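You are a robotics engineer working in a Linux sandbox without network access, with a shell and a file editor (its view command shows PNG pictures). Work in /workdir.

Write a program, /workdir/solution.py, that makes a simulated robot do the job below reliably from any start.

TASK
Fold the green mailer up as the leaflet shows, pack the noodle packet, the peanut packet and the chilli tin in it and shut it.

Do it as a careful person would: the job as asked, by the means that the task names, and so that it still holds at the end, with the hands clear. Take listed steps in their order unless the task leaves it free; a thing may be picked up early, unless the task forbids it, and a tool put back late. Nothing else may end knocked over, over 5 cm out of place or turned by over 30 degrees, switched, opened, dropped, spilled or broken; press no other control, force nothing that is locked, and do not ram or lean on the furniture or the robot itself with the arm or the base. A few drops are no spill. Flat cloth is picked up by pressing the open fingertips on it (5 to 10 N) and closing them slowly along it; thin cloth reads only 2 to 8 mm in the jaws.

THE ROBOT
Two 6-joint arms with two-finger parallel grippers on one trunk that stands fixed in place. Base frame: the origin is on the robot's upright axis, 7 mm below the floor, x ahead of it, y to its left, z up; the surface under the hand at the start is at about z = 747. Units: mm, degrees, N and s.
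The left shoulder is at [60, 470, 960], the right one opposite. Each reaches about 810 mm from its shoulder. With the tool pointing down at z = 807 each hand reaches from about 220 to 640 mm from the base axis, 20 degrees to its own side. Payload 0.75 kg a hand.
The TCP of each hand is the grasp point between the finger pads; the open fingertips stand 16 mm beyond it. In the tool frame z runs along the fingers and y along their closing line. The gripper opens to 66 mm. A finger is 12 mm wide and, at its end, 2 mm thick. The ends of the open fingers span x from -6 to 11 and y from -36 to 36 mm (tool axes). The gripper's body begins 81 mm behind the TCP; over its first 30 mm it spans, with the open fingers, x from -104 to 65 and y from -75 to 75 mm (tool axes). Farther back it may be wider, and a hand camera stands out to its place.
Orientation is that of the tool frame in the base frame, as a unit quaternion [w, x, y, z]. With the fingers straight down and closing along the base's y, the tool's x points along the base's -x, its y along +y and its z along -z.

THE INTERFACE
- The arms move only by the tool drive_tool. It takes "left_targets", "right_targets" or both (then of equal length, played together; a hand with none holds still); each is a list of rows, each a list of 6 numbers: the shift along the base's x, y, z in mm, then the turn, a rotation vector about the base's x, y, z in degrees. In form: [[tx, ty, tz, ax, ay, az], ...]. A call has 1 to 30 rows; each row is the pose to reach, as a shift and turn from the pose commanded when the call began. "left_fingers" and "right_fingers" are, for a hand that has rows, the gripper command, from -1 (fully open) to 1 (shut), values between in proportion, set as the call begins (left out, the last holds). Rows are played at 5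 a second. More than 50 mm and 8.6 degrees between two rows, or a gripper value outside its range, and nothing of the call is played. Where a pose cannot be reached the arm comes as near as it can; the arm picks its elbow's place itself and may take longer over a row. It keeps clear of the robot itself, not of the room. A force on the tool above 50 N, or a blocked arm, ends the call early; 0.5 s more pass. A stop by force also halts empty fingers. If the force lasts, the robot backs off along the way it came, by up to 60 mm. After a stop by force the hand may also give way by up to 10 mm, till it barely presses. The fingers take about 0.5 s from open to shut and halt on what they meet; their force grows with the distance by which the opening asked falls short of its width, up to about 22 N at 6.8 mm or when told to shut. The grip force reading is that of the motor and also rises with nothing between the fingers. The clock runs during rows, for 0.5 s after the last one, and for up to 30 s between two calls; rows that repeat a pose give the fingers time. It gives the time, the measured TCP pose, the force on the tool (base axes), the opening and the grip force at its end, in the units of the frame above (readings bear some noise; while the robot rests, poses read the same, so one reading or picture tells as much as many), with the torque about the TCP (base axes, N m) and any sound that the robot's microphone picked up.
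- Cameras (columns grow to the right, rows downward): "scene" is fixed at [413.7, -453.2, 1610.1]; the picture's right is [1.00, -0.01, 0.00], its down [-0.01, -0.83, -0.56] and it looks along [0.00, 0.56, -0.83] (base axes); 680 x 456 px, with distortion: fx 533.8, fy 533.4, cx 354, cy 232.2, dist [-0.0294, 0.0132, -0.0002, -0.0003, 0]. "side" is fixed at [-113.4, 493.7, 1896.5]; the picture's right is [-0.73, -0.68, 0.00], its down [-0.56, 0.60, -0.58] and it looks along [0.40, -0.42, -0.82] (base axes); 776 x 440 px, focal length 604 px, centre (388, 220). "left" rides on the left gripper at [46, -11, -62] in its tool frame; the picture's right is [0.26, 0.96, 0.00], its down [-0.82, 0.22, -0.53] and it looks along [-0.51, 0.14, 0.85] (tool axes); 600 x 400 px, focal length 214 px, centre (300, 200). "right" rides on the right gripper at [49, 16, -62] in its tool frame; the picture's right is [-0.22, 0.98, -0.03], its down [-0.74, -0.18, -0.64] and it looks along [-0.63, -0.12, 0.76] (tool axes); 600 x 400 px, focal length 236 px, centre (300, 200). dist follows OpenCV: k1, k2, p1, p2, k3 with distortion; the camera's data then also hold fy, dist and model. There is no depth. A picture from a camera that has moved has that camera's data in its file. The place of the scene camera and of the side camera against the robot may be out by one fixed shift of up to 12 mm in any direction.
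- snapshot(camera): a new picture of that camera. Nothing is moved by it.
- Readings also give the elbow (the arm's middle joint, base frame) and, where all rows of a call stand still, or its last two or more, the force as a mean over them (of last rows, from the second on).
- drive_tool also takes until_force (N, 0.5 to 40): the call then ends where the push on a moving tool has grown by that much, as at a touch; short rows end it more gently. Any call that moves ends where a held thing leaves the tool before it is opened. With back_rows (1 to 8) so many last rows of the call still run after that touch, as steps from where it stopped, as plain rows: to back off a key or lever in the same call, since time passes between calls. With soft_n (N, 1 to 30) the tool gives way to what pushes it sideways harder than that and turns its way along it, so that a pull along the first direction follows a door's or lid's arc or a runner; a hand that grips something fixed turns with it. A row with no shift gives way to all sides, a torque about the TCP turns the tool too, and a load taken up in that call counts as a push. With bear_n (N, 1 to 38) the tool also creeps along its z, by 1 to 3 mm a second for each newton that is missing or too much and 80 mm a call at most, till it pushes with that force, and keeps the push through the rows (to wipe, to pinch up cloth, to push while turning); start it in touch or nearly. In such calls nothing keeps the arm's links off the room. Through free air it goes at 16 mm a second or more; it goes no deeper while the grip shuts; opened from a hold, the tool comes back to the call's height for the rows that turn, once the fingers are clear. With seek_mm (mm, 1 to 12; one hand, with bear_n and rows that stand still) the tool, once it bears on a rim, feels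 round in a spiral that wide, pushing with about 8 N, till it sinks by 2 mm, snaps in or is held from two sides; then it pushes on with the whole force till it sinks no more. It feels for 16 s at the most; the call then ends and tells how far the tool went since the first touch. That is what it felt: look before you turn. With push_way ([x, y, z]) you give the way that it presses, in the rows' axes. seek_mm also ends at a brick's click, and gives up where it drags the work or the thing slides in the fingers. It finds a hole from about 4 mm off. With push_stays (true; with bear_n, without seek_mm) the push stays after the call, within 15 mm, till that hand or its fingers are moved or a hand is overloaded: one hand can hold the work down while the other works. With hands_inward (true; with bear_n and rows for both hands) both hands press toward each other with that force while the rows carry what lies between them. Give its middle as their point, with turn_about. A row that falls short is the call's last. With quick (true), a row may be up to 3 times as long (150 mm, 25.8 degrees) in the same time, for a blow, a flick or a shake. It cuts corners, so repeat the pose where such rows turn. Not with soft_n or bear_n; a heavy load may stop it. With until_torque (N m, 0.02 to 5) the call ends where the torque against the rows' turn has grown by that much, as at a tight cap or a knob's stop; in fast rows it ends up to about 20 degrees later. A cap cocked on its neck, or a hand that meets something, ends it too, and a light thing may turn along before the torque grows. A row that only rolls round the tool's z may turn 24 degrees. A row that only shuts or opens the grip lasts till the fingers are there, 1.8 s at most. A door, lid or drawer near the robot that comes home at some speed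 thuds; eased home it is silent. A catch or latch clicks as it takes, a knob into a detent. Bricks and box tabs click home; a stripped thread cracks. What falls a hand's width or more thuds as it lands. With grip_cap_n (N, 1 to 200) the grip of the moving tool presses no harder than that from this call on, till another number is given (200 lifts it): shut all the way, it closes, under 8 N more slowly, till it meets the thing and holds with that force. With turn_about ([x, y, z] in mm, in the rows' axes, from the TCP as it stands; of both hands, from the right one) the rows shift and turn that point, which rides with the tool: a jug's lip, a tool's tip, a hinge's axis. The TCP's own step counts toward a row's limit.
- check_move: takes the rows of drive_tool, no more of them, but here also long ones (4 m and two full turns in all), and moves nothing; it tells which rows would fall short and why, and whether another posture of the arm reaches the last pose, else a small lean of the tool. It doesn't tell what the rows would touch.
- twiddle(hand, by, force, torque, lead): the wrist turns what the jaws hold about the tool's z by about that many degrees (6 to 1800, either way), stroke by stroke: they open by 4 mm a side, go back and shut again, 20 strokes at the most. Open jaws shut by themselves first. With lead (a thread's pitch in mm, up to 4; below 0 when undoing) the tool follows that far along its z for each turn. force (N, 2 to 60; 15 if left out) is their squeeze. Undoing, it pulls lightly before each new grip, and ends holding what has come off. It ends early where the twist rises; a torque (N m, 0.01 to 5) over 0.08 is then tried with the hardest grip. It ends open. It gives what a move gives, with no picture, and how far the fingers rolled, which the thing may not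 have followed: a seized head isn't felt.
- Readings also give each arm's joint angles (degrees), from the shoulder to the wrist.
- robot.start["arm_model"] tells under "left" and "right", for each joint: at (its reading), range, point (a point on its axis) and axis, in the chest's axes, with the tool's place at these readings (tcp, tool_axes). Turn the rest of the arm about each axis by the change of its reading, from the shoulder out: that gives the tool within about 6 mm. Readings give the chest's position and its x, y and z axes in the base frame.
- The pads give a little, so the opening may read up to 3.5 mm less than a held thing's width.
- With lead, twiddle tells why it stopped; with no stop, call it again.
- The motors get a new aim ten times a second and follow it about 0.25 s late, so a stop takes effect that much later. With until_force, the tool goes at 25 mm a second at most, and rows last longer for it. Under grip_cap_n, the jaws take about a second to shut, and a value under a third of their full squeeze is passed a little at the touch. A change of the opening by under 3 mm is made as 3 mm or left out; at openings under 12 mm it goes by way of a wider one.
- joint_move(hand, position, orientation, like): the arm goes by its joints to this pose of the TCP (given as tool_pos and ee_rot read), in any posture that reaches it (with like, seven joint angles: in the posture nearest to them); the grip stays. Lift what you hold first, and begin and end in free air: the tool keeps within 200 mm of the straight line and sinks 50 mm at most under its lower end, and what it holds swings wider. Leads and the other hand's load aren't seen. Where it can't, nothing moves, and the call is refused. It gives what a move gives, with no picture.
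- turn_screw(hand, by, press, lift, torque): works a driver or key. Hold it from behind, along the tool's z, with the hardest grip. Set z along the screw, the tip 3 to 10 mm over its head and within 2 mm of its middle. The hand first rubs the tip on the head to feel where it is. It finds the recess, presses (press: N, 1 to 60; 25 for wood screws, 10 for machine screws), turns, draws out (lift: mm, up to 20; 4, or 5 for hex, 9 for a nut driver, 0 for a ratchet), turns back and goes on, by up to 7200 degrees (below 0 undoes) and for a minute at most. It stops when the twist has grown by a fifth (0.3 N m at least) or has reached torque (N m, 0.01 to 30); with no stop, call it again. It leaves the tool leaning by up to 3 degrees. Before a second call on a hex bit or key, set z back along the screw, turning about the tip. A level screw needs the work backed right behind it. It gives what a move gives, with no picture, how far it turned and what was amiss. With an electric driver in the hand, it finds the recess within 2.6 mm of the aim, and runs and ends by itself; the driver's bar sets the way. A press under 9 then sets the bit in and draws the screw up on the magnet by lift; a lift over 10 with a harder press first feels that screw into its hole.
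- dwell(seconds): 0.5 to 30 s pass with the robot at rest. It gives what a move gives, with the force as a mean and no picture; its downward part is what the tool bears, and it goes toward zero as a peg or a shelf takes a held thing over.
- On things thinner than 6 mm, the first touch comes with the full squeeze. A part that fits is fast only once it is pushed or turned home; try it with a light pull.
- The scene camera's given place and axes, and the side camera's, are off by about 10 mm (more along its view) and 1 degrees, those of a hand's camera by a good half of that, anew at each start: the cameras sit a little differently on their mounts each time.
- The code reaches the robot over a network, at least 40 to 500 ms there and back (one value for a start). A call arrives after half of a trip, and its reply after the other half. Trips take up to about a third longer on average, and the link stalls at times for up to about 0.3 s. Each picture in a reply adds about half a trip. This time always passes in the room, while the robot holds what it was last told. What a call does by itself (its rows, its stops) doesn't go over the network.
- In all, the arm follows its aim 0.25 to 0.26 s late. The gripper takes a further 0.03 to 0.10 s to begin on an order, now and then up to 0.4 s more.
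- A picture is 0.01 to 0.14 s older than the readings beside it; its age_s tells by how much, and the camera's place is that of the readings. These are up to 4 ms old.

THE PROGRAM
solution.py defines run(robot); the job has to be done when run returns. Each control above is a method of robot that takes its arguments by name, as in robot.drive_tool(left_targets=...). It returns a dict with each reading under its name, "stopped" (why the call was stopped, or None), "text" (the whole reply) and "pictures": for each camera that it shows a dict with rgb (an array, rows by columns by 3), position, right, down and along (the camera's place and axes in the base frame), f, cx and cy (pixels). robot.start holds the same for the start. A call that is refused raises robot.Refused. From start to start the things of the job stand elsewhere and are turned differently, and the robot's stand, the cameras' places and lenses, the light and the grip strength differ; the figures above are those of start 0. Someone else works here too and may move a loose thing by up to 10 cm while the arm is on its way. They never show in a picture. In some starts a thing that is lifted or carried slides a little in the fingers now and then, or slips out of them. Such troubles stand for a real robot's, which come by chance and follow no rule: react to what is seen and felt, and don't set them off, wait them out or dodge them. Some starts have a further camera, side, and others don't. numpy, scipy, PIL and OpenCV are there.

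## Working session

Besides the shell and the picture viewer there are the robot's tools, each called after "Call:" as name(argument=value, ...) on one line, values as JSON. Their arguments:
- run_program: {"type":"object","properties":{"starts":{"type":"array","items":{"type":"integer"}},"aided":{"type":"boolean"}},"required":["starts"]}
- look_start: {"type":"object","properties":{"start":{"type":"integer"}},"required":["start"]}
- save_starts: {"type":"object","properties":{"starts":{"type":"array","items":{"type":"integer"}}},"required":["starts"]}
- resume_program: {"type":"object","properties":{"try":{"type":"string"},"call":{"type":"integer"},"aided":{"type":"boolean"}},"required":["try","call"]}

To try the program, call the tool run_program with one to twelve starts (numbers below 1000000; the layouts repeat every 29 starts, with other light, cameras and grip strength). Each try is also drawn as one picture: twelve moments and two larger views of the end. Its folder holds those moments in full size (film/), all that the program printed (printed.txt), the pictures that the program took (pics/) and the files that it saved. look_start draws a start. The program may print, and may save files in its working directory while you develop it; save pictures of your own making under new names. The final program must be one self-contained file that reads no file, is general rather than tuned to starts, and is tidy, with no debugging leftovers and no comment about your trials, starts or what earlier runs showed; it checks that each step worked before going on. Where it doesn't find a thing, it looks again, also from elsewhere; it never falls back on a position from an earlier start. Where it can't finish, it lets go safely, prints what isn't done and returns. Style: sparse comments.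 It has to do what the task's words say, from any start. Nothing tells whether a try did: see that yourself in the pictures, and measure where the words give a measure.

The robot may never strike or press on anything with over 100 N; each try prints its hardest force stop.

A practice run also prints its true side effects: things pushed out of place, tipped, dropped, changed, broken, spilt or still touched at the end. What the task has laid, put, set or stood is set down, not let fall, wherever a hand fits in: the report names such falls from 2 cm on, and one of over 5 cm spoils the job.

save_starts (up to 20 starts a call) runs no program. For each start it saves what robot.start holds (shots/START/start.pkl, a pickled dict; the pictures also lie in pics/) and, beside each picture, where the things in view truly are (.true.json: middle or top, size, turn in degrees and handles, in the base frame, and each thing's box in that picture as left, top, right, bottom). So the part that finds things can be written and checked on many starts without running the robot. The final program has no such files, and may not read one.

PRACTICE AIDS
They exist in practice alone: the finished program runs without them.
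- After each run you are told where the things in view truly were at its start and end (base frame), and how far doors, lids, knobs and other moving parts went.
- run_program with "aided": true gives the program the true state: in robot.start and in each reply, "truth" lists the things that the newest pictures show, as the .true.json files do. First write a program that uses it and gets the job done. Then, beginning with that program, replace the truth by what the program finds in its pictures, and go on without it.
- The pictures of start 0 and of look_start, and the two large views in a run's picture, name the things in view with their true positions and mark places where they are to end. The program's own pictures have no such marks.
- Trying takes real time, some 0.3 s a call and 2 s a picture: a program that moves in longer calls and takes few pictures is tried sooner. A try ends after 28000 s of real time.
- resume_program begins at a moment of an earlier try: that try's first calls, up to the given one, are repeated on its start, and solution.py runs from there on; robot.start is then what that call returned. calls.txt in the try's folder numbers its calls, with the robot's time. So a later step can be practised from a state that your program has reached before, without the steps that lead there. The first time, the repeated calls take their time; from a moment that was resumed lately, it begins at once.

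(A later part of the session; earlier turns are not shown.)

Call:
run_program(starts=[4,5,6,9,14,16,17,18,19,21,22,23], aided=true)

```text
start 4: the program ran to its end; ended at 185 s after 128 calls; force stops 0; side effects: none; picture: runs/142_start4/film.png
truly, at the start (base frame, mm): green mailer middle [248.0, -260.0, 744.0], turned -66.0 degrees; noodle packet middle [352.0, 52.0, 760.0], turned 90.0 degrees; green mailer inside top [252.0, -259.0, 746.0], turned -66.0 degrees; peanut packet middle [431.0, 76.0, 760.0], turned -28.0 degrees; chilli tin middle [519.0, 34.0, 760.0], turned 165.0 degrees; small goods board middle [437.0, 61.0, 747.0], turned -97.0 degrees; green mailer left lid wing middle [365.0, -93.0, 744.0], turned to 0.0 degrees (shut 90.0, open 0.0); green mailer right back ear middle [374.0, -330.0, 744.0], turned to 0.0 degrees (shut 90.0, open 0.0); green mailer right lid wing middle [450.0, -285.0, 744.0], turned to 0.0 degrees (shut 90.0, open 0.0); green mailer left back ear middle [280.0, -120.0, 744.0], turned to 0.0 degrees (shut 90.0, open 0.0); green mailer right inner wall middle [327.0, -438.0, 744.0], turned to 0.0 degrees (shut 90.0, open 0.0); green mailer right wall top middle [313.0, -406.0, 744.0], turned to 0.0 degrees (shut 90.0, open 0.0); green mailer right outer wall middle [299.0, -375.0, 744.0], turned to -0.0 degrees (shut 90.0, open 0.0); mailer leaflet middle [679.0, -338.0, 876.0], turned -102.0 degrees; green mailer left inner wall middle [169.0, -83.0, 744.0], turned to 0.0 degrees (shut 90.0, open 0.0); green mailer back wall middle [328.0, -225.0, 744.0], turned to -0.0 degrees (shut 90.0, open 0.0)
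truly, at the end (base frame, mm): green mailer middle [293.0, -185.0, 745.0], turned -99.0 degrees; noodle packet middle [358.0, 80.0, 760.0], turned 83.0 degrees; green mailer inside top [297.0, -186.0, 746.0], turned -99.0 degrees; peanut packet middle [440.0, 97.0, 760.0], turned -35.0 degrees; chilli tin middle [523.0, 46.0, 760.0], turned 157.0 degrees; green mailer right inner wall middle [264.0, -377.0, 745.0], turned to -0.0 degrees (shut 90.0, open 0.0); green mailer right wall top middle [269.0, -343.0, 745.0], turned to 0.0 degrees (shut 90.0, open 0.0); green mailer right back ear middle [362.0, -312.0, 745.0], turned to 0.1 degrees (shut 90.0, open 0.0); green mailer right outer wall middle [275.0, -309.0, 745.0], turned to 0.0 degrees (shut 90.0, open 0.0); green mailer right lid wing middle [450.0, -316.0, 745.0], turned to 1.2 degrees (shut 90.0, open 0.0); green mailer right front ear middle [190.0, -286.0, 745.0], turned to 0.0 degrees (shut 90.0, open 0.0); napkin middle [519.0, 251.0, 759.0], its own corners [[554.0, 290.0, 762.0], [602.0, 160.0, 752.0], [458.0, 199.0, 744.0], [434.0, 346.0, 744.0]], 25% lying open; green mailer back wall middle [380.0, -199.0, 745.0], turned to -0.0 degrees (shut 90.0, open 0.0); green mailer lid middle [466.0, -211.0, 745.0], turned to -0.0 degrees (shut 90.0, open 0.0); mailer leaflet middle [679.0, -338.0, 876.0], turned -102.0 degrees; green mailer tuck flap middle [547.0, -224.0, 745.0], turned to 0.0 degrees (shut 90.0, open 0.0)
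truly, parts that move: green mailer left lid wing turns from 90 (shut) to 0 (open) degrees: 0 at the start, 0 to 0 on the way, 0 at the end; green mailer right back ear turns from 90 (shut) to 0 (open) degrees: 0 at the start, 0 to 0.1 on the way, 0.1 at the end; green mailer right lid wing turns from 90 (shut) to 0 (open) degrees: 0 at the start, 0 to 1.2 on the way, 1.2 at the end; green mailer left back ear turns from 90 (shut) to 0 (open) degrees: 0 at the start, 0 to 0.2 on the way, 0.2 at the end; green mailer right inner wall turns from 90 (shut) to 0 (open) degrees: 0 at the start, 0 to 0 on the way, -0 at the end; green mailer right wall top turns from 90 (shut) to 0 (open) degrees: 0 at the start, 0 to 0 on the way, 0 at the end; green mailer right outer wall turns from 90 (shut) to 0 (open) degrees: -0 at the start, -0 to -0 on the way, 0 at the end; green mailer left inner wall turns from 90 (shut) to 0 (open) degrees: 0 at the start, 0 to 0 on the way, 0 at the end
folding the right wing: row 16 (row 16: the arm would meet the robot's body; short by 5.0 mm and 1.0 degrees)
folding the right wing: row 4 (row 4: the arm would meet the robot's body; short by 9.0 mm and 1.0 degrees)
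folding the right wing: row 1 (row 1: the arm would meet the robot's body; short by 28.0 mm and 3.0 degrees)
folding the right wing: row 1 (row 1: the arm would meet the robot's body; short by 29.0 mm and 0.0 degrees)
folding the right wing: row 1 (row 1: the arm would meet the robot's body; short by 30.0 mm and 0.0 degrees)
folding the right wing: row 1 (row 1: the arm would meet the robot's body; short by 28.0 mm and 0.0 degrees)
STUCK step 1: the right wing does not stay folded
marks 0:0 1:49 sim 185 real 274

start 5: the program ran to its end; ended at 835 s after 540 calls; force stops 0; side effects: none; picture: runs/142_start5/film.png
truly, at the start (base frame, mm): green mailer middle [383.0, -274.0, 749.0], turned -59.0 degrees; noodle packet middle [352.0, 73.0, 764.0], turned -56.0 degrees; green mailer inside top [386.0, -272.0, 750.0], turned -59.0 degrees; peanut packet middle [461.0, 92.0, 763.0], turned -143.0 degrees; chilli tin middle [570.0, 63.0, 764.0], turned -34.0 degrees; green mailer right back ear middle [516.0, -329.0, 749.0], turned to 0.0 degrees (shut 90.0, open 0.0); green mailer back wall middle [459.0, -229.0, 749.0], turned to -0.0 degrees (shut 90.0, open 0.0); green mailer right outer wall middle [447.0, -381.0, 749.0], turned to -0.0 degrees (shut 90.0, open 0.0); green mailer right wall top middle [464.0, -411.0, 749.0], turned to 0.0 degrees (shut 90.0, open 0.0); green mailer right lid wing middle [587.0, -275.0, 749.0], turned to 0.0 degrees (shut 90.0, open 0.0); small goods board middle [470.0, 64.0, 751.0], turned -107.0 degrees; green mailer lid middle [533.0, -185.0, 749.0], turned to -0.0 degrees (shut 90.0, open 0.0); green mailer right inner wall middle [482.0, -441.0, 749.0], turned to 0.0 degrees (shut 90.0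, open 0.0); green mailer right front ear middle [367.0, -417.0, 749.0], turned to -0.0 degrees (shut 90.0, open 0.0); green mailer front wall middle [307.0, -318.0, 749.0], turned to 0.0 degrees (shut 90.0, open 0.0); green mailer left back ear middle [399.0, -131.0, 749.0], turned to 0.0 degrees (shut 90.0, open 0.0)
truly, at the end (base frame, mm): green mailer middle [328.0, -137.0, 749.0], turned -91.0 degrees; noodle packet middle [352.0, 74.0, 764.0], turned -56.0 degrees; green mailer inside top [332.0, -137.0, 750.0], turned -91.0 degrees; peanut packet middle [461.0, 93.0, 763.0], turned -143.0 degrees; chilli tin middle [570.0, 63.0, 764.0], turned -34.0 degrees; green mailer right lid wing middle [404.0, -243.0, 865.0], turned to 3.2 degrees (shut 90.0, open 0.0); green mailer right inner wall middle [325.0, -330.0, 756.0], turned to 0.0 degrees (shut 90.0, open 0.0); green mailer right wall top middle [325.0, -296.0, 753.0], turned to 0.0 degrees (shut 90.0, open 0.0); green mailer right outer wall middle [326.0, -262.0, 751.0], turned to 4.1 degrees (shut 90.0, open 0.0); green mailer right back ear middle [364.0, -226.0, 783.0], turned to 93.0 degrees (shut 90.0, open 0.0); green mailer right front ear middle [290.0, -224.0, 782.0], turned to 93.4 degrees (shut 90.0, open 0.0); green mailer tuck flap middle [422.0, -138.0, 946.0], turned to 0.0 degrees (shut 90.0, open 0.0); green mailer lid middle [406.0, -138.0, 864.0], turned to -0.3 degrees (shut 90.0, open 0.0); green mailer back wall middle [390.0, -138.0, 780.0], turned to 79.4 degrees (shut 90.0, open 0.0); green mailer front wall middle [267.0, -136.0, 779.0], turned to 81.7 degrees (shut 90.0, open 0.0); napkin middle [610.0, 279.0, 763.0], its own corners [[647.0, 317.0, 766.0], [691.0, 186.0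, 756.0], [549.0, 229.0, 748.0], [528.0, 376.0, 748.0]], 25% lying open
truly, parts that move: green mailer right back ear turns from 90 (shut) to 0 (open) degrees: 0 at the start, -21.1 to 172 on the way, 93 at the end; green mailer back wall turns from 90 (shut) to 0 (open) degrees: -0 at the start, -0 to 89 on the way, 79.4 at the end; green mailer right outer wall turns from 90 (shut) to 0 (open) degrees: -0 at the start, -0.1 to 20.3 on the way, 4.1 at the end; green mailer right wall top turns from 90 (shut) to 0 (open) degrees: 0 at the start, 0 to 0 on the way, 0 at the end; green mailer right lid wing turns from 90 (shut) to 0 (open) degrees: 0 at the start, -9.4 to 56 on the way, 3.2 at the end; green mailer lid turns from 90 (shut) to 0 (open) degrees: -0 at the start, -5.8 to 2.5 on the way, -0.3 at the end; green mailer right inner wall turns from 90 (shut) to 0 (open) degrees: 0 at the start, 0 to 0 on the way, 0 at the end; green mailer right front ear turns from 90 (shut) to 0 (open) degrees: -0 at the start, -27.8 to 172 on the way, 93.4 at the end
folding the right wing: the fingers lost their hold
locking the left side: the tabs did not click
locking the left side: the tabs did not click
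locking the left side: the tabs did not click
locking the left side: the tabs did not click
STUCK step 4: the left side does not lock
marks 0:0 1:49 2:147 3:186 4:324 sim 835 real 1647

start 6: the program ran to its end; ended at 872 s after 542 calls; force stops 0; side effects: kit box left roll is still touched; picture: runs/142_start6/film.png
truly, at the start (base frame, mm): green mailer middle [363.0, -134.0, 742.0], turned -87.0 degrees; noodle packet middle [378.0, 204.0, 757.0], turned -129.0 degrees; green mailer inside top [367.0, -133.0, 744.0], turned -87.0 degrees; peanut packet middle [449.0, 191.0, 757.0], turned -124.0 degrees; chilli tin middle [568.0, 196.0, 757.0], turned 165.0 degrees; small goods board middle [462.0, 195.0, 745.0], turned -103.0 degrees; green mailer front wall middle [275.0, -138.0, 742.0], turned to 0.0 degrees (shut 90.0, open 0.0); green mailer left inner wall middle [353.0, 60.0, 742.0], turned to 0.0 degrees (shut 90.0, open 0.0); green mailer left wall top middle [355.0, 26.0, 742.0], turned to 0.0 degrees (shut 90.0, open 0.0); green mailer left front ear middle [270.0, -23.0, 742.0], turned to -0.0 degrees (shut 90.0, open 0.0); green mailer left outer wall middle [356.0, -9.0, 742.0], turned to -0.0 degrees (shut 90.0, open 0.0); green mailer back wall middle [451.0, -129.0, 742.0], turned to -0.0 degrees (shut 90.0, open 0.0); green mailer right front ear middle [282.0, -253.0, 742.0], turned to -0.0 degrees (shut 90.0, open 0.0); green mailer right outer wall middle [369.0, -258.0, 742.0], turned to -0.0 degrees (shut 90.0, open 0.0); green mailer left back ear middle [443.0, -14.0, 742.0], turned to 0.0 degrees (shut 90.0, open 0.0); green mailer right wall top middle [371.0, -293.0, 742.0], turned to 0.0 degrees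 (shut 90.0, open 0.0)
truly, at the end (base frame, mm): green mailer middle [315.0, 464.0, 851.0], turned -88.0 degrees; noodle packet middle [324.0, 427.0, 833.0], turned -88.0 degrees; peanut packet middle [324.0, 449.0, 841.0], turned -178.0 degrees; chilli tin middle [325.0, 433.0, 799.0], turned 153.0 degrees; green mailer left wall top middle [314.0, 437.0, 958.0], turned to 86.9 degrees (shut 90.0, open 0.0); green mailer left outer wall middle [314.0, 467.0, 950.0], turned to 89.6 degrees (shut 90.0, open 0.0); green mailer left lid wing middle [315.0, 457.0, 939.0], turned to 94.9 degrees (shut 90.0, open 0.0); green mailer lid middle [316.0, 407.0, 873.0], turned to 91.2 degrees (shut 90.0, open 0.0); green mailer back wall middle [371.0, 435.0, 863.0], turned to 91.1 degrees (shut 90.0, open 0.0); green mailer tuck flap middle [261.0, 435.0, 861.0], turned to 88.4 degrees (shut 90.0, open 0.0); green mailer front wall middle [258.0, 434.0, 862.0], turned to 89.3 degrees (shut 90.0, open 0.0); green mailer right lid wing middle [317.0, 399.0, 787.0], turned to 88.4 degrees (shut 90.0, open 0.0); green mailer right wall top middle [317.0, 373.0, 789.0], turned to 85.6 degrees (shut 90.0, open 0.0); green mailer right inner wall middle [317.0, 403.0, 782.0], turned to 94.3 degrees (shut 90.0, open 0.0); green mailer right outer wall middle [317.0, 401.0, 775.0], turned to 89.6 degrees (shut 90.0, open 0.0); napkin middle [562.0, 402.0, 757.0], its own corners [[595.0, 443.0, 759.0], [651.0, 317.0, 750.0], [505.0, 347.0, 741.0], [472.0, 492.0, 741.0]], 25% lying open
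truly, parts that move: green mailer front wall turns from 90 (shut) to 0 (open) degrees: 0 at the start, 0 to 147.9 on the way, 89.3 at the end; green mailer left inner wall turns from 90 (shut) to 0 (open) degrees: 0 at the start, 0 to 105.5 on the way, 92.5 at the end; green mailer left wall top turns from 90 (shut) to 0 (open) degrees: 0 at the start, 0 to 95.2 on the way, 86.9 at the end; green mailer left front ear turns from 90 (shut) to 0 (open) degrees: -0 at the start, -32.2 to 172 on the way, 89.5 at the end; green mailer left outer wall turns from 90 (shut) to 0 (open) degrees: -0 at the start, -0.1 to 90.6 on the way, 89.6 at the end; green mailer back wall turns from 90 (shut) to 0 (open) degrees: -0 at the start, -0 to 91.2 on the way, 91.1 at the end; green mailer right front ear turns from 90 (shut) to 0 (open) degrees: -0 at the start, -25.7 to 172 on the way, 89.5 at the end; green mailer right outer wall turns from 90 (shut) to 0 (open) degrees: -0 at the start, -0 to 90.4 on the way, 89.6 at the end
folding the right wing: the fingers lost their hold
marks 0:0 1:51 2:129 3:167 4:263 5:301 6:375 7:451 8:508 9:534 sim 872 real 1639

start 9: the program ran to its end; ended at 976 s after 547 calls; force stops 0; side effects: none; picture: runs/142_start9/film.png
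truly, at the start (base frame, mm): green mailer middle [350.0, -169.0, 741.0], turned -113.0 degrees; noodle packet middle [324.0, 170.0, 757.0], turned 108.0 degrees; green mailer inside top [354.0, -171.0, 743.0], turned -113.0 degrees; peanut packet middle [416.0, 168.0, 756.0], turned -6.0 degrees; chilli tin middle [494.0, 169.0, 756.0], turned 104.0 degrees; green mailer front wall middle [269.0, -135.0, 741.0], turned to 0.0 degrees (shut 90.0, open 0.0); green mailer left front ear middle [314.0, -29.0, 741.0], turned to -0.0 degrees (shut 90.0, open 0.0); green mailer left outer wall middle [398.0, -54.0, 741.0], turned to -0.0 degrees (shut 90.0, open 0.0); green mailer back wall middle [431.0, -203.0, 741.0], turned to -0.0 degrees (shut 90.0, open 0.0); green mailer right front ear middle [225.0, -241.0, 741.0], turned to -0.0 degrees (shut 90.0, open 0.0); green mailer right outer wall middle [301.0, -284.0, 741.0], turned to -0.0 degrees (shut 90.0, open 0.0); green mailer left wall top middle [412.0, -22.0, 741.0], turned to 0.0 degrees (shut 90.0, open 0.0); green mailer left back ear middle [474.0, -97.0, 741.0], turned to 0.0 degrees (shut 90.0, open 0.0); green mailer right wall top middle [288.0, -316.0, 741.0], turned to 0.0 degrees (shut 90.0, open 0.0); green mailer right back ear middle [385.0, -309.0, 741.0], turned to 0.0 degrees (shut 90.0, open 0.0); green mailer left inner wall middle [425.0, 10.0, 741.0], turned to 0.0 degrees (shut 90.0, open 0.0)
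truly, at the end (base frame, mm): napkin middle [513.0, 380.0, 756.0], its own corners [[543.0, 425.0, 758.0], [610.0, 304.0, 749.0], [462.0, 320.0, 740.0], [414.0, 461.0, 740.0]], 25% lying open; green mailer right wall top middle [349.0, -150.0, 805.0], turned to 81.5 degrees (shut 90.0, open 0.0); green mailer right outer wall middle [348.0, -153.0, 773.0], turned to 89.6 degrees (shut 90.0, open 0.0); small goods board middle [417.0, 183.0, 743.0], turned -88.0 degrees; green mailer right inner wall middle [349.0, -146.0, 774.0], turned to 97.8 degrees (shut 90.0, open 0.0); green mailer right lid wing middle [351.0, -140.0, 779.0], turned to 95.6 degrees (shut 90.0, open 0.0); green mailer lid middle [363.0, -61.0, 802.0], turned to 91.3 degrees (shut 90.0, open 0.0); green mailer back wall middle [418.0, -69.0, 773.0], turned to 91.0 degrees (shut 90.0, open 0.0); green mailer tuck flap middle [309.0, -52.0, 772.0], turned to 88.2 degrees (shut 90.0, open 0.0); green mailer front wall middle [306.0, -52.0, 772.0], turned to 89.4 degrees (shut 90.0, open 0.0); green mailer left wall top middle [376.0, 29.0, 804.0], turned to 86.0 degrees (shut 90.0, open 0.0)
truly, parts that move: green mailer front wall turns from 90 (shut) to 0 (open) degrees: 0 at the start, 0 to 146 on the way, 89.4 at the end; green mailer left front ear turns from 90 (shut) to 0 (open) degrees: -0 at the start, -27.8 to 172 on the way, 89.5 at the end; green mailer left outer wall turns from 90 (shut) to 0 (open) degrees: -0 at the start, -0.1 to 90.7 on the way, 89.6 at the end; green mailer back wall turns from 90 (shut) to 0 (open) degrees: -0 at the start, -0 to 91.2 on the way, 91 at the end; green mailer right front ear turns from 90 (shut) to 0 (open) degrees: -0 at the start, -18.6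 to 172 on the way, 89.5 at the end; green mailer right outer wall turns from 90 (shut) to 0 (open) degrees: -0 at the start, -0 to 90.4 on the way, 89.6 at the end; green mailer left wall top turns from 90 (shut) to 0 (open) degrees: 0 at the start, 0 to 93.4 on the way, 86 at the end; green mailer left back ear turns from 90 (shut) to 0 (open) degrees: 0 at the start, -18.5 to 172 on the way, 89.6 at the end
folding the right wing: the fingers lost their hold
marks 0:0 1:54 2:129 3:167 4:269 5:313 6:373 7:449 8:514 9:542 sim 976 real 1791

start 14: the program ran to its end; ended at 906 s after 519 calls; force stops 0; side effects: none; picture: runs/142_start14/film.png
truly, at the start (base frame, mm): green mailer middle [352.0, -160.0, 734.0], turned -104.0 degrees; noodle packet middle [402.0, 180.0, 750.0], turned 64.0 degrees; green mailer inside top [356.0, -161.0, 736.0], turned -104.0 degrees; peanut packet middle [482.0, 199.0, 750.0], turned -122.0 degrees; chilli tin middle [599.0, 160.0, 750.0], turned 137.0 degrees; green mailer front wall middle [267.0, -138.0, 734.0], turned to 0.0 degrees (shut 90.0, open 0.0); green mailer left front ear middle [297.0, -27.0, 734.0], turned to -0.0 degrees (shut 90.0, open 0.0); green mailer left outer wall middle [383.0, -39.0, 734.0], turned to -0.0 degrees (shut 90.0, open 0.0); green mailer back wall middle [437.0, -182.0, 734.0], turned to -0.0 degrees (shut 90.0, open 0.0); green mailer left wall top middle [392.0, -5.0, 734.0], turned to 0.0 degrees (shut 90.0, open 0.0); green mailer left back ear middle [465.0, -70.0, 734.0], turned to 0.0 degrees (shut 90.0, open 0.0); green mailer right front ear middle [239.0, -250.0, 734.0], turned to -0.0 degrees (shut 90.0, open 0.0); green mailer right outer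 wall middle [321.0, -281.0, 734.0], turned to -0.0 degrees (shut 90.0, open 0.0); green mailer left inner wall middle [400.0, 28.0, 734.0], turned to 0.0 degrees (shut 90.0, open 0.0); small goods board middle [487.0, 184.0, 737.0], turned -98.0 degrees; green mailer right back ear middle [407.0, -293.0, 734.0], turned to 0.0 degrees (shut 90.0, open 0.0)
truly, at the end (base frame, mm): green mailer middle [361.0, -61.0, 734.0], turned -99.0 degrees; noodle packet middle [365.0, -66.0, 762.0], turned 81.0 degrees; green mailer inside top [365.0, -61.0, 736.0], turned -99.0 degrees; peanut packet middle [366.0, -36.0, 745.0], turned 173.0 degrees; chilli tin middle [358.0, -101.0, 744.0], turned 117.0 degrees; green mailer right wall top middle [346.0, -150.0, 798.0], turned to 82.8 degrees (shut 90.0, open 0.0); green mailer right outer wall middle [346.0, -153.0, 766.0], turned to 89.6 degrees (shut 90.0, open 0.0); green mailer right inner wall middle [347.0, -146.0, 767.0], turned to 96.5 degrees (shut 90.0, open 0.0); green mailer right lid wing middle [349.0, -140.0, 772.0], turned to 95.3 degrees (shut 90.0, open 0.0); small goods board middle [487.0, 184.0, 737.0], turned -98.0 degrees; napkin middle [659.0, 378.0, 749.0], its own corners [[697.0, 416.0, 752.0], [739.0, 285.0, 742.0], [597.0, 329.0, 734.0], [578.0, 477.0, 734.0]], 25% lying open; green mailer lid middle [361.0, -61.0, 795.0], turned to 91.3 degrees (shut 90.0, open 0.0); green mailer back wall middle [416.0, -70.0, 766.0], turned to 91.0 degrees (shut 90.0, open 0.0); green mailer tuck flap middle [307.0, -52.0, 765.0], turned to 88.3 degrees (shut 90.0, open 0.0); green mailer front wall middle [304.0, -51.0, 766.0], turned to 89.3 degrees (shut 90.0, open 0.0)
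truly, parts that move: green mailer front wall turns from 90 (shut) to 0 (open) degrees: 0 at the start, 0 to 149.5 on the way, 89.3 at the end; green mailer left front ear turns from 90 (shut) to 0 (open) degrees: -0 at the start, -34.6 to 172 on the way, 89.5 at the end; green mailer left outer wall turns from 90 (shut) to 0 (open) degrees: -0 at the start, -0.1 to 90.7 on the way, 89.6 at the end; green mailer back wall turns from 90 (shut) to 0 (open) degrees: -0 at the start, -0 to 91.2 on the way, 91 at the end; green mailer left wall top turns from 90 (shut) to 0 (open) degrees: 0 at the start, 0 to 95.5 on the way, 88.6 at the end; green mailer left back ear turns from 90 (shut) to 0 (open) degrees: 0 at the start, -27.2 to 172 on the way, 89.5 at the end; green mailer right front ear turns from 90 (shut) to 0 (open) degrees: -0 at the start, -30.1 to 172 on the way, 89.5 at the end; green mailer right outer wall turns from 90 (shut) to 0 (open) degrees: -0 at the start, -0.2 to 90.4 on the way, 89.6 at the end
marks 0:0 1:54 2:111 3:147 4:243 5:289 6:350 7:429 8:487 9:513 sim 906 real 1645

start 16: the program ran to its end; ended at 916 s after 458 calls; force stops 6, the hardest at 77 N; side effects: none; picture: runs/142_start16/film.png
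truly, at the start (base frame, mm): green mailer middle [333.0, -230.0, 742.0], turned -73.0 degrees; noodle packet middle [334.0, 107.0, 757.0], turned 95.0 degrees; green mailer inside top [337.0, -229.0, 743.0], turned -73.0 degrees; peanut packet middle [406.0, 78.0, 757.0], turned 6.0 degrees; chilli tin middle [491.0, 107.0, 757.0], turned 69.0 degrees; small goods board middle [415.0, 99.0, 745.0], turned -99.0 degrees; green mailer right outer wall middle [369.0, -350.0, 742.0], turned to -0.0 degrees (shut 90.0, open 0.0); green mailer back wall middle [417.0, -205.0, 742.0], turned to -0.0 degrees (shut 90.0, open 0.0); green mailer right back ear middle [449.0, -315.0, 742.0], turned to 0.0 degrees (shut 90.0, open 0.0); green mailer front wall middle [249.0, -256.0, 742.0], turned to 0.0 degrees (shut 90.0, open 0.0); green mailer right wall top middle [380.0, -383.0, 742.0], turned to 0.0 degrees (shut 90.0, open 0.0); green mailer right front ear middle [284.0, -365.0, 742.0], turned to -0.0 degrees (shut 90.0, open 0.0); green mailer right inner wall middle [390.0, -416.0, 742.0], turned to 0.0 degrees (shut 90.0, open 0.0); green mailer left inner wall middle [276.0, -45.0, 742.0], turned to 0.0 degrees (shut 90.0, open 0.0); green mailer lid middle [500.0, -179.0, 742.0], turned to -0.0 degrees (shut 90.0, open 0.0); green mailer right lid wing middle [531.0, -280.0, 742.0], turned to 0.0 degrees (shut 90.0, open 0.0)
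truly, at the end (base frame, mm): green mailer middle [359.0, -219.0, 742.0], turned -73.0 degrees; noodle packet middle [334.0, 107.0, 757.0], turned 95.0 degrees; green mailer inside top [363.0, -218.0, 743.0], turned -73.0 degrees; peanut packet middle [406.0, 78.0, 757.0], turned 6.0 degrees; chilli tin middle [491.0, 107.0, 757.0], turned 69.0 degrees; green mailer right lid wing middle [456.0, -300.0, 860.0], turned to 1.9 degrees (shut 90.0, open 0.0); green mailer right front ear middle [349.0, -319.0, 776.0], turned to 83.3 degrees (shut 90.0, open 0.0); green mailer right inner wall middle [415.0, -405.0, 742.0], turned to 0.1 degrees (shut 90.0, open 0.0); green mailer right wall top middle [405.0, -373.0, 742.0], turned to 0.1 degrees (shut 90.0, open 0.0); green mailer right back ear middle [419.0, -297.0, 775.0], turned to 85.1 degrees (shut 90.0, open 0.0); green mailer right outer wall middle [395.0, -339.0, 742.0], turned to 0.0 degrees (shut 90.0, open 0.0); green mailer tuck flap middle [437.0, -196.0, 941.0], turned to 0.0 degrees (shut 90.0, open 0.0); green mailer lid middle [427.0, -199.0, 859.0], turned to 0.2 degrees (shut 90.0, open 0.0); green mailer front wall middle [299.0, -237.0, 773.0], turned to 78.9 degrees (shut 90.0, open 0.0); green mailer back wall middle [417.0, -202.0, 773.0], turned to 82.8 degrees (shut 90.0, open 0.0); green mailer left lid wing middle [397.0, -98.0, 859.0], turned to 0.0 degrees (shut 90.0, open 0.0)
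truly, parts that move: green mailer right outer wall turns from 90 (shut) to 0 (open) degrees: -0 at the start, -0.2 to 0.1 on the way, 0 at the end; green mailer back wall turns from 90 (shut) to 0 (open) degrees: -0 at the start, -0 to 89.2 on the way, 82.8 at the end; green mailer right back ear turns from 90 (shut) to 0 (open) degrees: 0 at the start, -24.5 to 172 on the way, 85.1 at the end; green mailer front wall turns from 90 (shut) to 0 (open) degrees: 0 at the start, 0 to 147.8 on the way, 78.9 at the end; green mailer right wall top turns from 90 (shut) to 0 (open) degrees: 0 at the start, 0 to 0.1 on the way, 0.1 at the end; green mailer right front ear turns from 90 (shut) to 0 (open) degrees: -0 at the start, -26.9 to 172 on the way, 83.3 at the end; green mailer right inner wall turns from 90 (shut) to 0 (open) degrees: 0 at the start, 0 to 0.1 on the way, 0.1 at the end; green mailer left inner wall turns from 90 (shut) to 0 (open) degrees: 0 at the start, 0 to 0 on the way, -0 at the end
folding the right wing: the fingers lost their hold
folding the right wing: the fingers lost their hold
folding the left front ear: stopped in row 6 (right hand): the force on the tool passed its limit at 62 N (the readings are from after the stop); the 
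folding the left front ear: stopped in row 5 (right hand): the force on the tool passed its limit at 77 N (the readings are from after the stop); the 
folding the left front ear: stopped in row 6 (right hand): the force on the tool passed its limit at 66 N (the readings are from after the stop); the 
folding the left front ear: stopped in row 6 (right hand): the force on the tool passed its limit at 67 N (the readings are from after the stop); the 
folding the left front ear: stopped in row 6 (right hand): the force on the tool passed its limit at 55 N (the readings are from after the stop); the 
folding the left front ear: stopped in row 6 (right hand): the force on the tool passed its limit at 54 N (the readings are from after the stop); the 
STUCK step 3: the left front ear does not stay folded
marks 0:0 1:50 2:254 3:335 sim 916 real 1518

start 17: the program ran to its end; ended at 861 s after 564 calls; force stops 0; side effects: none; picture: runs/142_start17/film.png
truly, at the start (base frame, mm): green mailer middle [359.0, -150.0, 739.0], turned -80.0 degrees; noodle packet middle [505.0, 176.0, 755.0], turned 129.0 degrees; green mailer inside top [363.0, -149.0, 741.0], turned -80.0 degrees; peanut packet middle [407.0, 179.0, 755.0], turned -81.0 degrees; chilli tin middle [337.0, 170.0, 755.0], turned -173.0 degrees; green mailer left inner wall middle [327.0, 42.0, 739.0], turned to 0.0 degrees (shut 90.0, open 0.0); small goods board middle [431.0, 163.0, 742.0], turned 95.0 degrees; green mailer left wall top middle [332.0, 8.0, 739.0], turned to 0.0 degrees (shut 90.0, open 0.0); green mailer left outer wall middle [338.0, -26.0, 739.0], turned to -0.0 degrees (shut 90.0, open 0.0); green mailer left front ear middle [254.0, -51.0, 739.0], turned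 to -0.0 degrees (shut 90.0, open 0.0); green mailer left back ear middle [425.0, -22.0, 739.0], turned to 0.0 degrees (shut 90.0, open 0.0); green mailer front wall middle [272.0, -164.0, 739.0], turned to -0.0 degrees (shut 90.0, open 0.0); green mailer left lid wing middle [514.0, -17.0, 739.0], turned to 0.0 degrees (shut 90.0, open 0.0); green mailer back wall middle [446.0, -135.0, 739.0], turned to -0.0 degrees (shut 90.0, open 0.0); green mailer right front ear middle [292.0, -277.0, 739.0], turned to -0.0 degrees (shut 90.0, open 0.0); green mailer right outer wall middle [380.0, -273.0, 739.0], turned to -0.0 degrees (shut 90.0, open 0.0)
truly, at the end (base frame, mm): green mailer middle [370.0, -60.0, 739.0], turned -98.0 degrees; noodle packet middle [373.0, -70.0, 766.0], turned 82.0 degrees; green mailer inside top [374.0, -61.0, 741.0], turned -98.0 degrees; peanut packet middle [377.0, -35.0, 749.0], turned 174.0 degrees; chilli tin middle [373.0, -100.0, 749.0], turned 153.0 degrees; napkin middle [563.0, 350.0, 754.0], its own corners [[592.0, 394.0, 757.0], [660.0, 274.0, 747.0], [512.0, 289.0, 739.0], [464.0, 430.0, 739.0]], 25% lying open; green mailer right wall top middle [358.0, -150.0, 803.0], turned to 83.5 degrees (shut 90.0, open 0.0); green mailer right outer wall middle [357.0, -153.0, 771.0], turned to 89.6 degrees (shut 90.0, open 0.0); green mailer right inner wall middle [358.0, -146.0, 772.0], turned to 95.8 degrees (shut 90.0, open 0.0); green mailer right lid wing middle [360.0, -140.0, 777.0], turned to 94.9 degrees (shut 90.0, open 0.0); small goods board middle [431.0, 163.0, 742.0], turned 95.0 degrees; green mailer lid middle [370.0, -60.0, 800.0], turned to 91.2 degrees (shut 90.0, open 0.0); green mailer back wall middle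 [425.0, -68.0, 771.0], turned to 91.1 degrees (shut 90.0, open 0.0); green mailer tuck flap middle [317.0, -53.0, 770.0], turned to 88.4 degrees (shut 90.0, open 0.0); green mailer front wall middle [314.0, -53.0, 771.0], turned to 89.2 degrees (shut 90.0, open 0.0); green mailer left wall top middle [383.0, 29.0, 802.0], turned to 93.2 degrees (shut 90.0, open 0.0)
truly, parts that move: green mailer left inner wall turns from 90 (shut) to 0 (open) degrees: 0 at the start, 0 to 110.3 on the way, 86.2 at the end; green mailer left wall top turns from 90 (shut) to 0 (open) degrees: 0 at the start, 0 to 94.4 on the way, 93.2 at the end; green mailer left outer wall turns from 90 (shut) to 0 (open) degrees: -0 at the start, -0.1 to 90.5 on the way, 89.6 at the end; green mailer left front ear turns from 90 (shut) to 0 (open) degrees: -0 at the start, -37.1 to 172 on the way, 89.6 at the end; green mailer left back ear turns from 90 (shut) to 0 (open) degrees: 0 at the start, -22.8 to 172 on the way, 89.5 at the end; green mailer front wall turns from 90 (shut) to 0 (open) degrees: -0 at the start, -0 to 150.5 on the way, 89.2 at the end; green mailer left lid wing turns from 90 (shut) to 0 (open) degrees: 0 at the start, 0 to 172 on the way, 93.8 at the end; green mailer back wall turns from 90 (shut) to 0 (open) degrees: -0 at the start, -0 to 91.2 on the way, 91.1 at the end
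folding the right wing: the fingers lost their hold
marks 0:0 1:55 2:129 3:171 4:276 5:324 6:388 7:466 8:531 9:558 sim 861 real 1596

start 18: the program ran to its end; ended at 1075 s after 695 calls; force stops 0; side effects: none; picture: runs/142_start18/film.png
truly, at the start (base frame, mm): green mailer middle [239.0, -179.0, 737.0], turned -102.0 degrees; noodle packet middle [289.0, 149.0, 753.0], turned 81.0 degrees; green mailer inside top [243.0, -180.0, 739.0], turned -102.0 degrees; peanut packet middle [394.0, 153.0, 752.0], turned -53.0 degrees; chilli tin middle [460.0, 112.0, 753.0], turned 160.0 degrees; small goods board middle [385.0, 134.0, 740.0], turned -99.0 degrees; green mailer lid middle [410.0, -214.0, 737.0], turned to -0.0 degrees (shut 90.0, open 0.0); green mailer back wall middle [325.0, -197.0, 737.0], turned to -0.0 degrees (shut 90.0, open 0.0); green mailer left lid wing middle [431.0, -111.0, 737.0], turned to 0.0 degrees (shut 90.0, open 0.0); green mailer left back ear middle [347.0, -84.0, 737.0], turned to 0.0 degrees (shut 90.0, open 0.0); green mailer tuck flap middle [491.0, -231.0, 737.0], turned to -0.0 degrees (shut 90.0, open 0.0); green mailer left inner wall middle [278.0, 11.0, 737.0], turned to 0.0 degrees (shut 90.0, open 0.0); green mailer right lid wing middle [389.0, -317.0, 737.0], turned to 0.0 degrees (shut 90.0, open 0.0); green mailer right back ear middle [300.0, -309.0, 737.0], turned to 0.0 degrees (shut 90.0, open 0.0); green mailer left wall top middle [271.0, -22.0, 737.0], turned to 0.0 degrees (shut 90.0, open 0.0); green mailer left outer wall middle [264.0, -56.0, 737.0], turned to -0.0 degrees (shut 90.0, open 0.0)
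truly, at the end (base frame, mm): green mailer middle [352.0, -123.0, 737.0], turned -89.0 degrees; noodle packet middle [289.0, 149.0, 753.0], turned 81.0 degrees; green mailer inside top [356.0, -123.0, 739.0], turned -89.0 degrees; peanut packet middle [394.0, 153.0, 752.0], turned -53.0 degrees; chilli tin middle [460.0, 112.0, 753.0], turned 160.0 degrees; green mailer right lid wing middle [435.0, -226.0, 853.0], turned to 9.1 degrees (shut 90.0, open 0.0); green mailer right inner wall middle [356.0, -317.0, 741.0], turned to -0.0 degrees (shut 90.0, open 0.0); green mailer right wall top middle [356.0, -283.0, 740.0], turned to -0.0 degrees (shut 90.0, open 0.0); napkin middle [495.0, 338.0, 752.0], its own corners [[530.0, 377.0, 755.0], [580.0, 249.0, 745.0], [435.0, 285.0, 737.0], [408.0, 431.0, 737.0]], 25% lying open; green mailer right outer wall middle [355.0, -248.0, 739.0], turned to 2.1 degrees (shut 90.0, open 0.0); green mailer right front ear middle [317.0, -213.0, 771.0], turned to 92.7 degrees (shut 90.0, open 0.0); green mailer right back ear middle [393.0, -211.0, 773.0], turned to 92.9 degrees (shut 90.0, open 0.0); green mailer tuck flap middle [456.0, -121.0, 932.0], turned to 0.0 degrees (shut 90.0, open 0.0); green mailer lid middle [436.0, -121.0, 852.0], turned to 0.0 degrees (shut 90.0, open 0.0); green mailer front wall middle [290.0, -124.0, 768.0], turned to 80.2 degrees (shut 90.0, open 0.0); small goods board middle [385.0, 134.0, 740.0], turned -99.0 degrees
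truly, parts that move: green mailer lid turns from 90 (shut) to 0 (open) degrees: -0 at the start, -4.2 to 2.6 on the way, 0 at the end; green mailer back wall turns from 90 (shut) to 0 (open) degrees: -0 at the start, -0 to 141.4 on the way, 76.3 at the end; green mailer left lid wing turns from 90 (shut) to 0 (open) degrees: 0 at the start, 0 to 0 on the way, 0 at the end; green mailer left back ear turns from 90 (shut) to 0 (open) degrees: 0 at the start, -8.7 to 172 on the way, 89.1 at the end; green mailer tuck flap turns from 90 (shut) to 0 (open) degrees: -0 at the start, -0 to -0 on the way, 0 at the end; green mailer left inner wall turns from 90 (shut) to 0 (open) degrees: 0 at the start, 0 to 123.7 on the way, 73.7 at the end; green mailer right lid wing turns from 90 (shut) to 0 (open) degrees: 0 at the start, -1.9 to 51.5 on the way, 9.1 at the end; green mailer right back ear turns from 90 (shut) to 0 (open) degrees: 0 at the start, -8.1 to 172 on the way, 92.9 at the end
folding the right wing: the fingers lost their hold
folding the right wing: the fingers lost their hold
folding the right wing: the fingers lost their hold
folding the right wing: the fingers lost their hold
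locking the left side: the tabs did not click
locking the left side: the tabs did not click
locking the left side: the tabs did not click
locking the left side: the tabs did not click
STUCK step 4: the left side does not lock
marks 0:0 1:49 2:256 3:298 4:474 sim 1075 real 2061

start 19: the program ran to its end; ended at 933 s after 566 calls; force stops 0; side effects: none; picture: runs/142_start19/film.png
truly, at the start (base frame, mm): green mailer middle [322.0, -79.0, 733.0], turned -124.0 degrees; noodle packet middle [313.0, 195.0, 748.0], turned 88.0 degrees; green mailer inside top [325.0, -81.0, 734.0], turned -124.0 degrees; peanut packet middle [409.0, 209.0, 749.0], turned -20.0 degrees; chilli tin middle [493.0, 198.0, 748.0], turned 78.0 degrees; green mailer back wall middle [395.0, -128.0, 733.0], turned to -0.0 degrees (shut 90.0, open 0.0); green mailer front wall middle [249.0, -29.0, 733.0], turned to 0.0 degrees (shut 90.0, open 0.0); green mailer left outer wall middle [392.0, 25.0, 733.0], turned to -0.0 degrees (shut 90.0, open 0.0); green mailer left back ear middle [458.0, -32.0, 733.0], turned to 0.0 degrees (shut 90.0, open 0.0); green mailer left front ear middle [315.0, 65.0, 733.0], turned to -0.0 degrees (shut 90.0, open 0.0); green mailer left wall top middle [412.0, 53.0, 733.0], turned to 0.0 degrees (shut 90.0, open 0.0); green mailer right outer wall middle [251.0, -182.0, 733.0], turned to -0.0 degrees (shut 90.0, open 0.0); green mailer right back ear middle [329.0, -222.0, 733.0], turned to 0.0 degrees (shut 90.0, open 0.0); green mailer lid middle [466.0, -177.0, 733.0], turned to -0.0 degrees (shut 90.0, open 0.0); green mailer right front ear middle [186.0, -125.0, 733.0], turned to -0.0 degrees (shut 90.0, open 0.0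); green mailer left inner wall middle [431.0, 82.0, 733.0], turned to 0.0 degrees (shut 90.0, open 0.0)
truly, at the end (base frame, mm): green mailer middle [369.0, -59.0, 733.0], turned -102.0 degrees; noodle packet middle [375.0, -69.0, 760.0], turned 76.0 degrees; peanut packet middle [380.0, -35.0, 743.0], turned -12.0 degrees; napkin middle [551.0, 403.0, 747.0], its own corners [[587.0, 442.0, 750.0], [635.0, 312.0, 740.0], [491.0, 352.0, 732.0], [467.0, 498.0, 732.0]], 25% lying open; small goods board middle [393.0, 213.0, 736.0], turned -86.0 degrees; green mailer right wall top middle [350.0, -148.0, 796.0], turned to 81.1 degrees (shut 90.0, open 0.0); green mailer right outer wall middle [350.0, -151.0, 764.0], turned to 89.6 degrees (shut 90.0, open 0.0); green mailer right inner wall middle [351.0, -144.0, 766.0], turned to 98.2 degrees (shut 90.0, open 0.0); green mailer right lid wing middle [353.0, -138.0, 770.0], turned to 95.2 degrees (shut 90.0, open 0.0); green mailer lid middle [369.0, -59.0, 794.0], turned to 91.3 degrees (shut 90.0, open 0.0); green mailer back wall middle [424.0, -71.0, 764.0], turned to 91.0 degrees (shut 90.0, open 0.0); green mailer tuck flap middle [316.0, -48.0, 763.0], turned to 88.3 degrees (shut 90.0, open 0.0); green mailer front wall middle [313.0, -48.0, 764.0], turned to 89.3 degrees (shut 90.0, open 0.0)
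truly, parts that move: green mailer back wall turns from 90 (shut) to 0 (open) degrees: -0 at the start, -0 to 91.2 on the way, 91 at the end; green mailer front wall turns from 90 (shut) to 0 (open) degrees: 0 at the start, 0 to 142 on the way, 89.3 at the end; green mailer left outer wall turns from 90 (shut) to 0 (open) degrees: -0 at the start, -0.1 to 90.5 on the way, 89.7 at the end; green mailer left back ear turns from 90 (shut) to 0 (open) degrees: 0 at the start, -8.7 to 172 on the way, 89.5 at the end; green mailer left front ear turns from 90 (shut) to 0 (open) degrees: -0 at the start, -23.1 to 172 on the way, 89.5 at the end; green mailer left wall top turns from 90 (shut) to 0 (open) degrees: 0 at the start, 0 to 80.3 on the way, 78.2 at the end; green mailer right outer wall turns from 90 (shut) to 0 (open) degrees: -0 at the start, -0 to 90.4 on the way, 89.6 at the end; green mailer right back ear turns from 90 (shut) to 0 (open) degrees: 0 at the start, -7.9 to 172 on the way, 89.5 at the end
folding the right wing: the fingers lost their hold
marks 0:0 1:53 2:148 3:187 4:283 5:342 6:401 7:479 8:537 9:562 sim 933 real 1781

start 21: the program ran to its end; ended at 830 s after 509 calls; force stops 0; side effects: none; picture: runs/142_start21/film.png
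truly, at the start (base frame, mm): green mailer middle [397.0, -257.0, 732.0], turned -81.0 degrees; noodle packet middle [386.0, 111.0, 748.0], turned 131.0 degrees; green mailer inside top [401.0, -256.0, 733.0], turned -81.0 degrees; peanut packet middle [475.0, 126.0, 746.0], turned -68.0 degrees; chilli tin middle [561.0, 100.0, 747.0], turned 75.0 degrees; small goods board middle [478.0, 117.0, 734.0], turned -92.0 degrees; green mailer right outer wall middle [416.0, -380.0, 732.0], turned to -0.0 degrees (shut 90.0, open 0.0); green mailer back wall middle [484.0, -243.0, 732.0], turned to -0.0 degrees (shut 90.0, open 0.0); green mailer right back ear middle [500.0, -357.0, 732.0], turned to 0.0 degrees (shut 90.0, open 0.0); green mailer right wall top middle [421.0, -415.0, 732.0], turned to 0.0 degrees (shut 90.0, open 0.0); green mailer front wall middle [310.0, -270.0, 732.0], turned to 0.0 degrees (shut 90.0, open 0.0); green mailer right front ear middle [328.0, -383.0, 732.0], turned to -0.0 degrees (shut 90.0, open 0.0); green mailer right inner wall middle [426.0, -449.0, 732.0], turned to 0.0 degrees (shut 90.0, open 0.0); green mailer left inner wall middle [368.0, -65.0, 732.0], turned to 0.0 degrees (shut 90.0, open 0.0); green mailer right lid wing middle [585.0, -334.0, 732.0], turned to 0.0 degrees (shut 90.0, open 0.0); green mailer lid middle [569.0, -230.0, 732.0], turned to -0.0 degrees (shut 90.0, open 0.0)
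truly, at the end (base frame, mm): green mailer middle [383.0, -85.0, 732.0], turned -100.0 degrees; noodle packet middle [386.0, 111.0, 748.0], turned 131.0 degrees; green mailer inside top [387.0, -85.0, 733.0], turned -100.0 degrees; peanut packet middle [475.0, 126.0, 746.0], turned -68.0 degrees; chilli tin middle [561.0, 100.0, 747.0], turned 75.0 degrees; green mailer right inner wall middle [351.0, -275.0, 742.0], turned to 0.1 degrees (shut 90.0, open 0.0); green mailer right lid wing middle [449.0, -201.0, 847.0], turned to 16.9 degrees (shut 90.0, open 0.0); green mailer right wall top middle [357.0, -242.0, 738.0], turned to 0.1 degrees (shut 90.0, open 0.0); green mailer right outer wall middle [362.0, -208.0, 735.0], turned to 5.7 degrees (shut 90.0, open 0.0); green mailer right back ear middle [408.0, -179.0, 767.0], turned to 92.6 degrees (shut 90.0, open 0.0); green mailer right front ear middle [329.0, -166.0, 767.0], turned to 92.1 degrees (shut 90.0, open 0.0); green mailer tuck flap middle [500.0, -104.0, 922.0], turned to -0.0 degrees (shut 90.0, open 0.0); green mailer lid middle [473.0, -100.0, 845.0], turned to -5.3 degrees (shut 90.0, open 0.0); napkin middle [647.0, 285.0, 746.0], its own corners [[681.0, 326.0, 749.0], [736.0, 199.0, 739.0], [590.0, 230.0, 731.0], [557.0, 375.0, 731.0]], 25% lying open; green mailer back wall middle [447.0, -95.0, 762.0], turned to 75.7 degrees (shut 90.0, open 0.0); small goods board middle [478.0, 117.0, 734.0], turned -92.0 degrees
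truly, parts that move: green mailer right outer wall turns from 90 (shut) to 0 (open) degrees: -0 at the start, -0.2 to 19.9 on the way, 5.7 at the end; green mailer back wall turns from 90 (shut) to 0 (open) degrees: -0 at the start, -0 to 141.2 on the way, 75.7 at the end; green mailer right back ear turns from 90 (shut) to 0 (open) degrees: 0 at the start, -14.9 to 172 on the way, 92.6 at the end; green mailer right wall top turns from 90 (shut) to 0 (open) degrees: 0 at the start, 0 to 0.2 on the way, 0.1 at the end; green mailer front wall turns from 90 (shut) to 0 (open) degrees: 0 at the start, 0 to 147.5 on the way, 76 at the end; green mailer right front ear turns from 90 (shut) to 0 (open) degrees: -0 at the start, -24.4 to 172 on the way, 92.1 at the end; green mailer right inner wall turns from 90 (shut) to 0 (open) degrees: 0 at the start, 0 to 0.1 on the way, 0.1 at the end; green mailer left inner wall turns from 90 (shut) to 0 (open) degrees: 0 at the start, 0 to 122.3 on the way, 32.8 at the end
folding the right wing: the fingers lost their hold
locking the left side: the tabs did not click
locking the left side: the tabs did not click
locking the left side: the tabs did not click
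locking the left side: the left hand was held off its way
STUCK step 4: the left side does not lock
marks 0:0 1:47 2:123 3:161 4:295 sim 830 real 1632

start 22: the program ran to its end; ended at 728 s after 445 calls; force stops 0; side effects: none; picture: runs/142_start22/film.png
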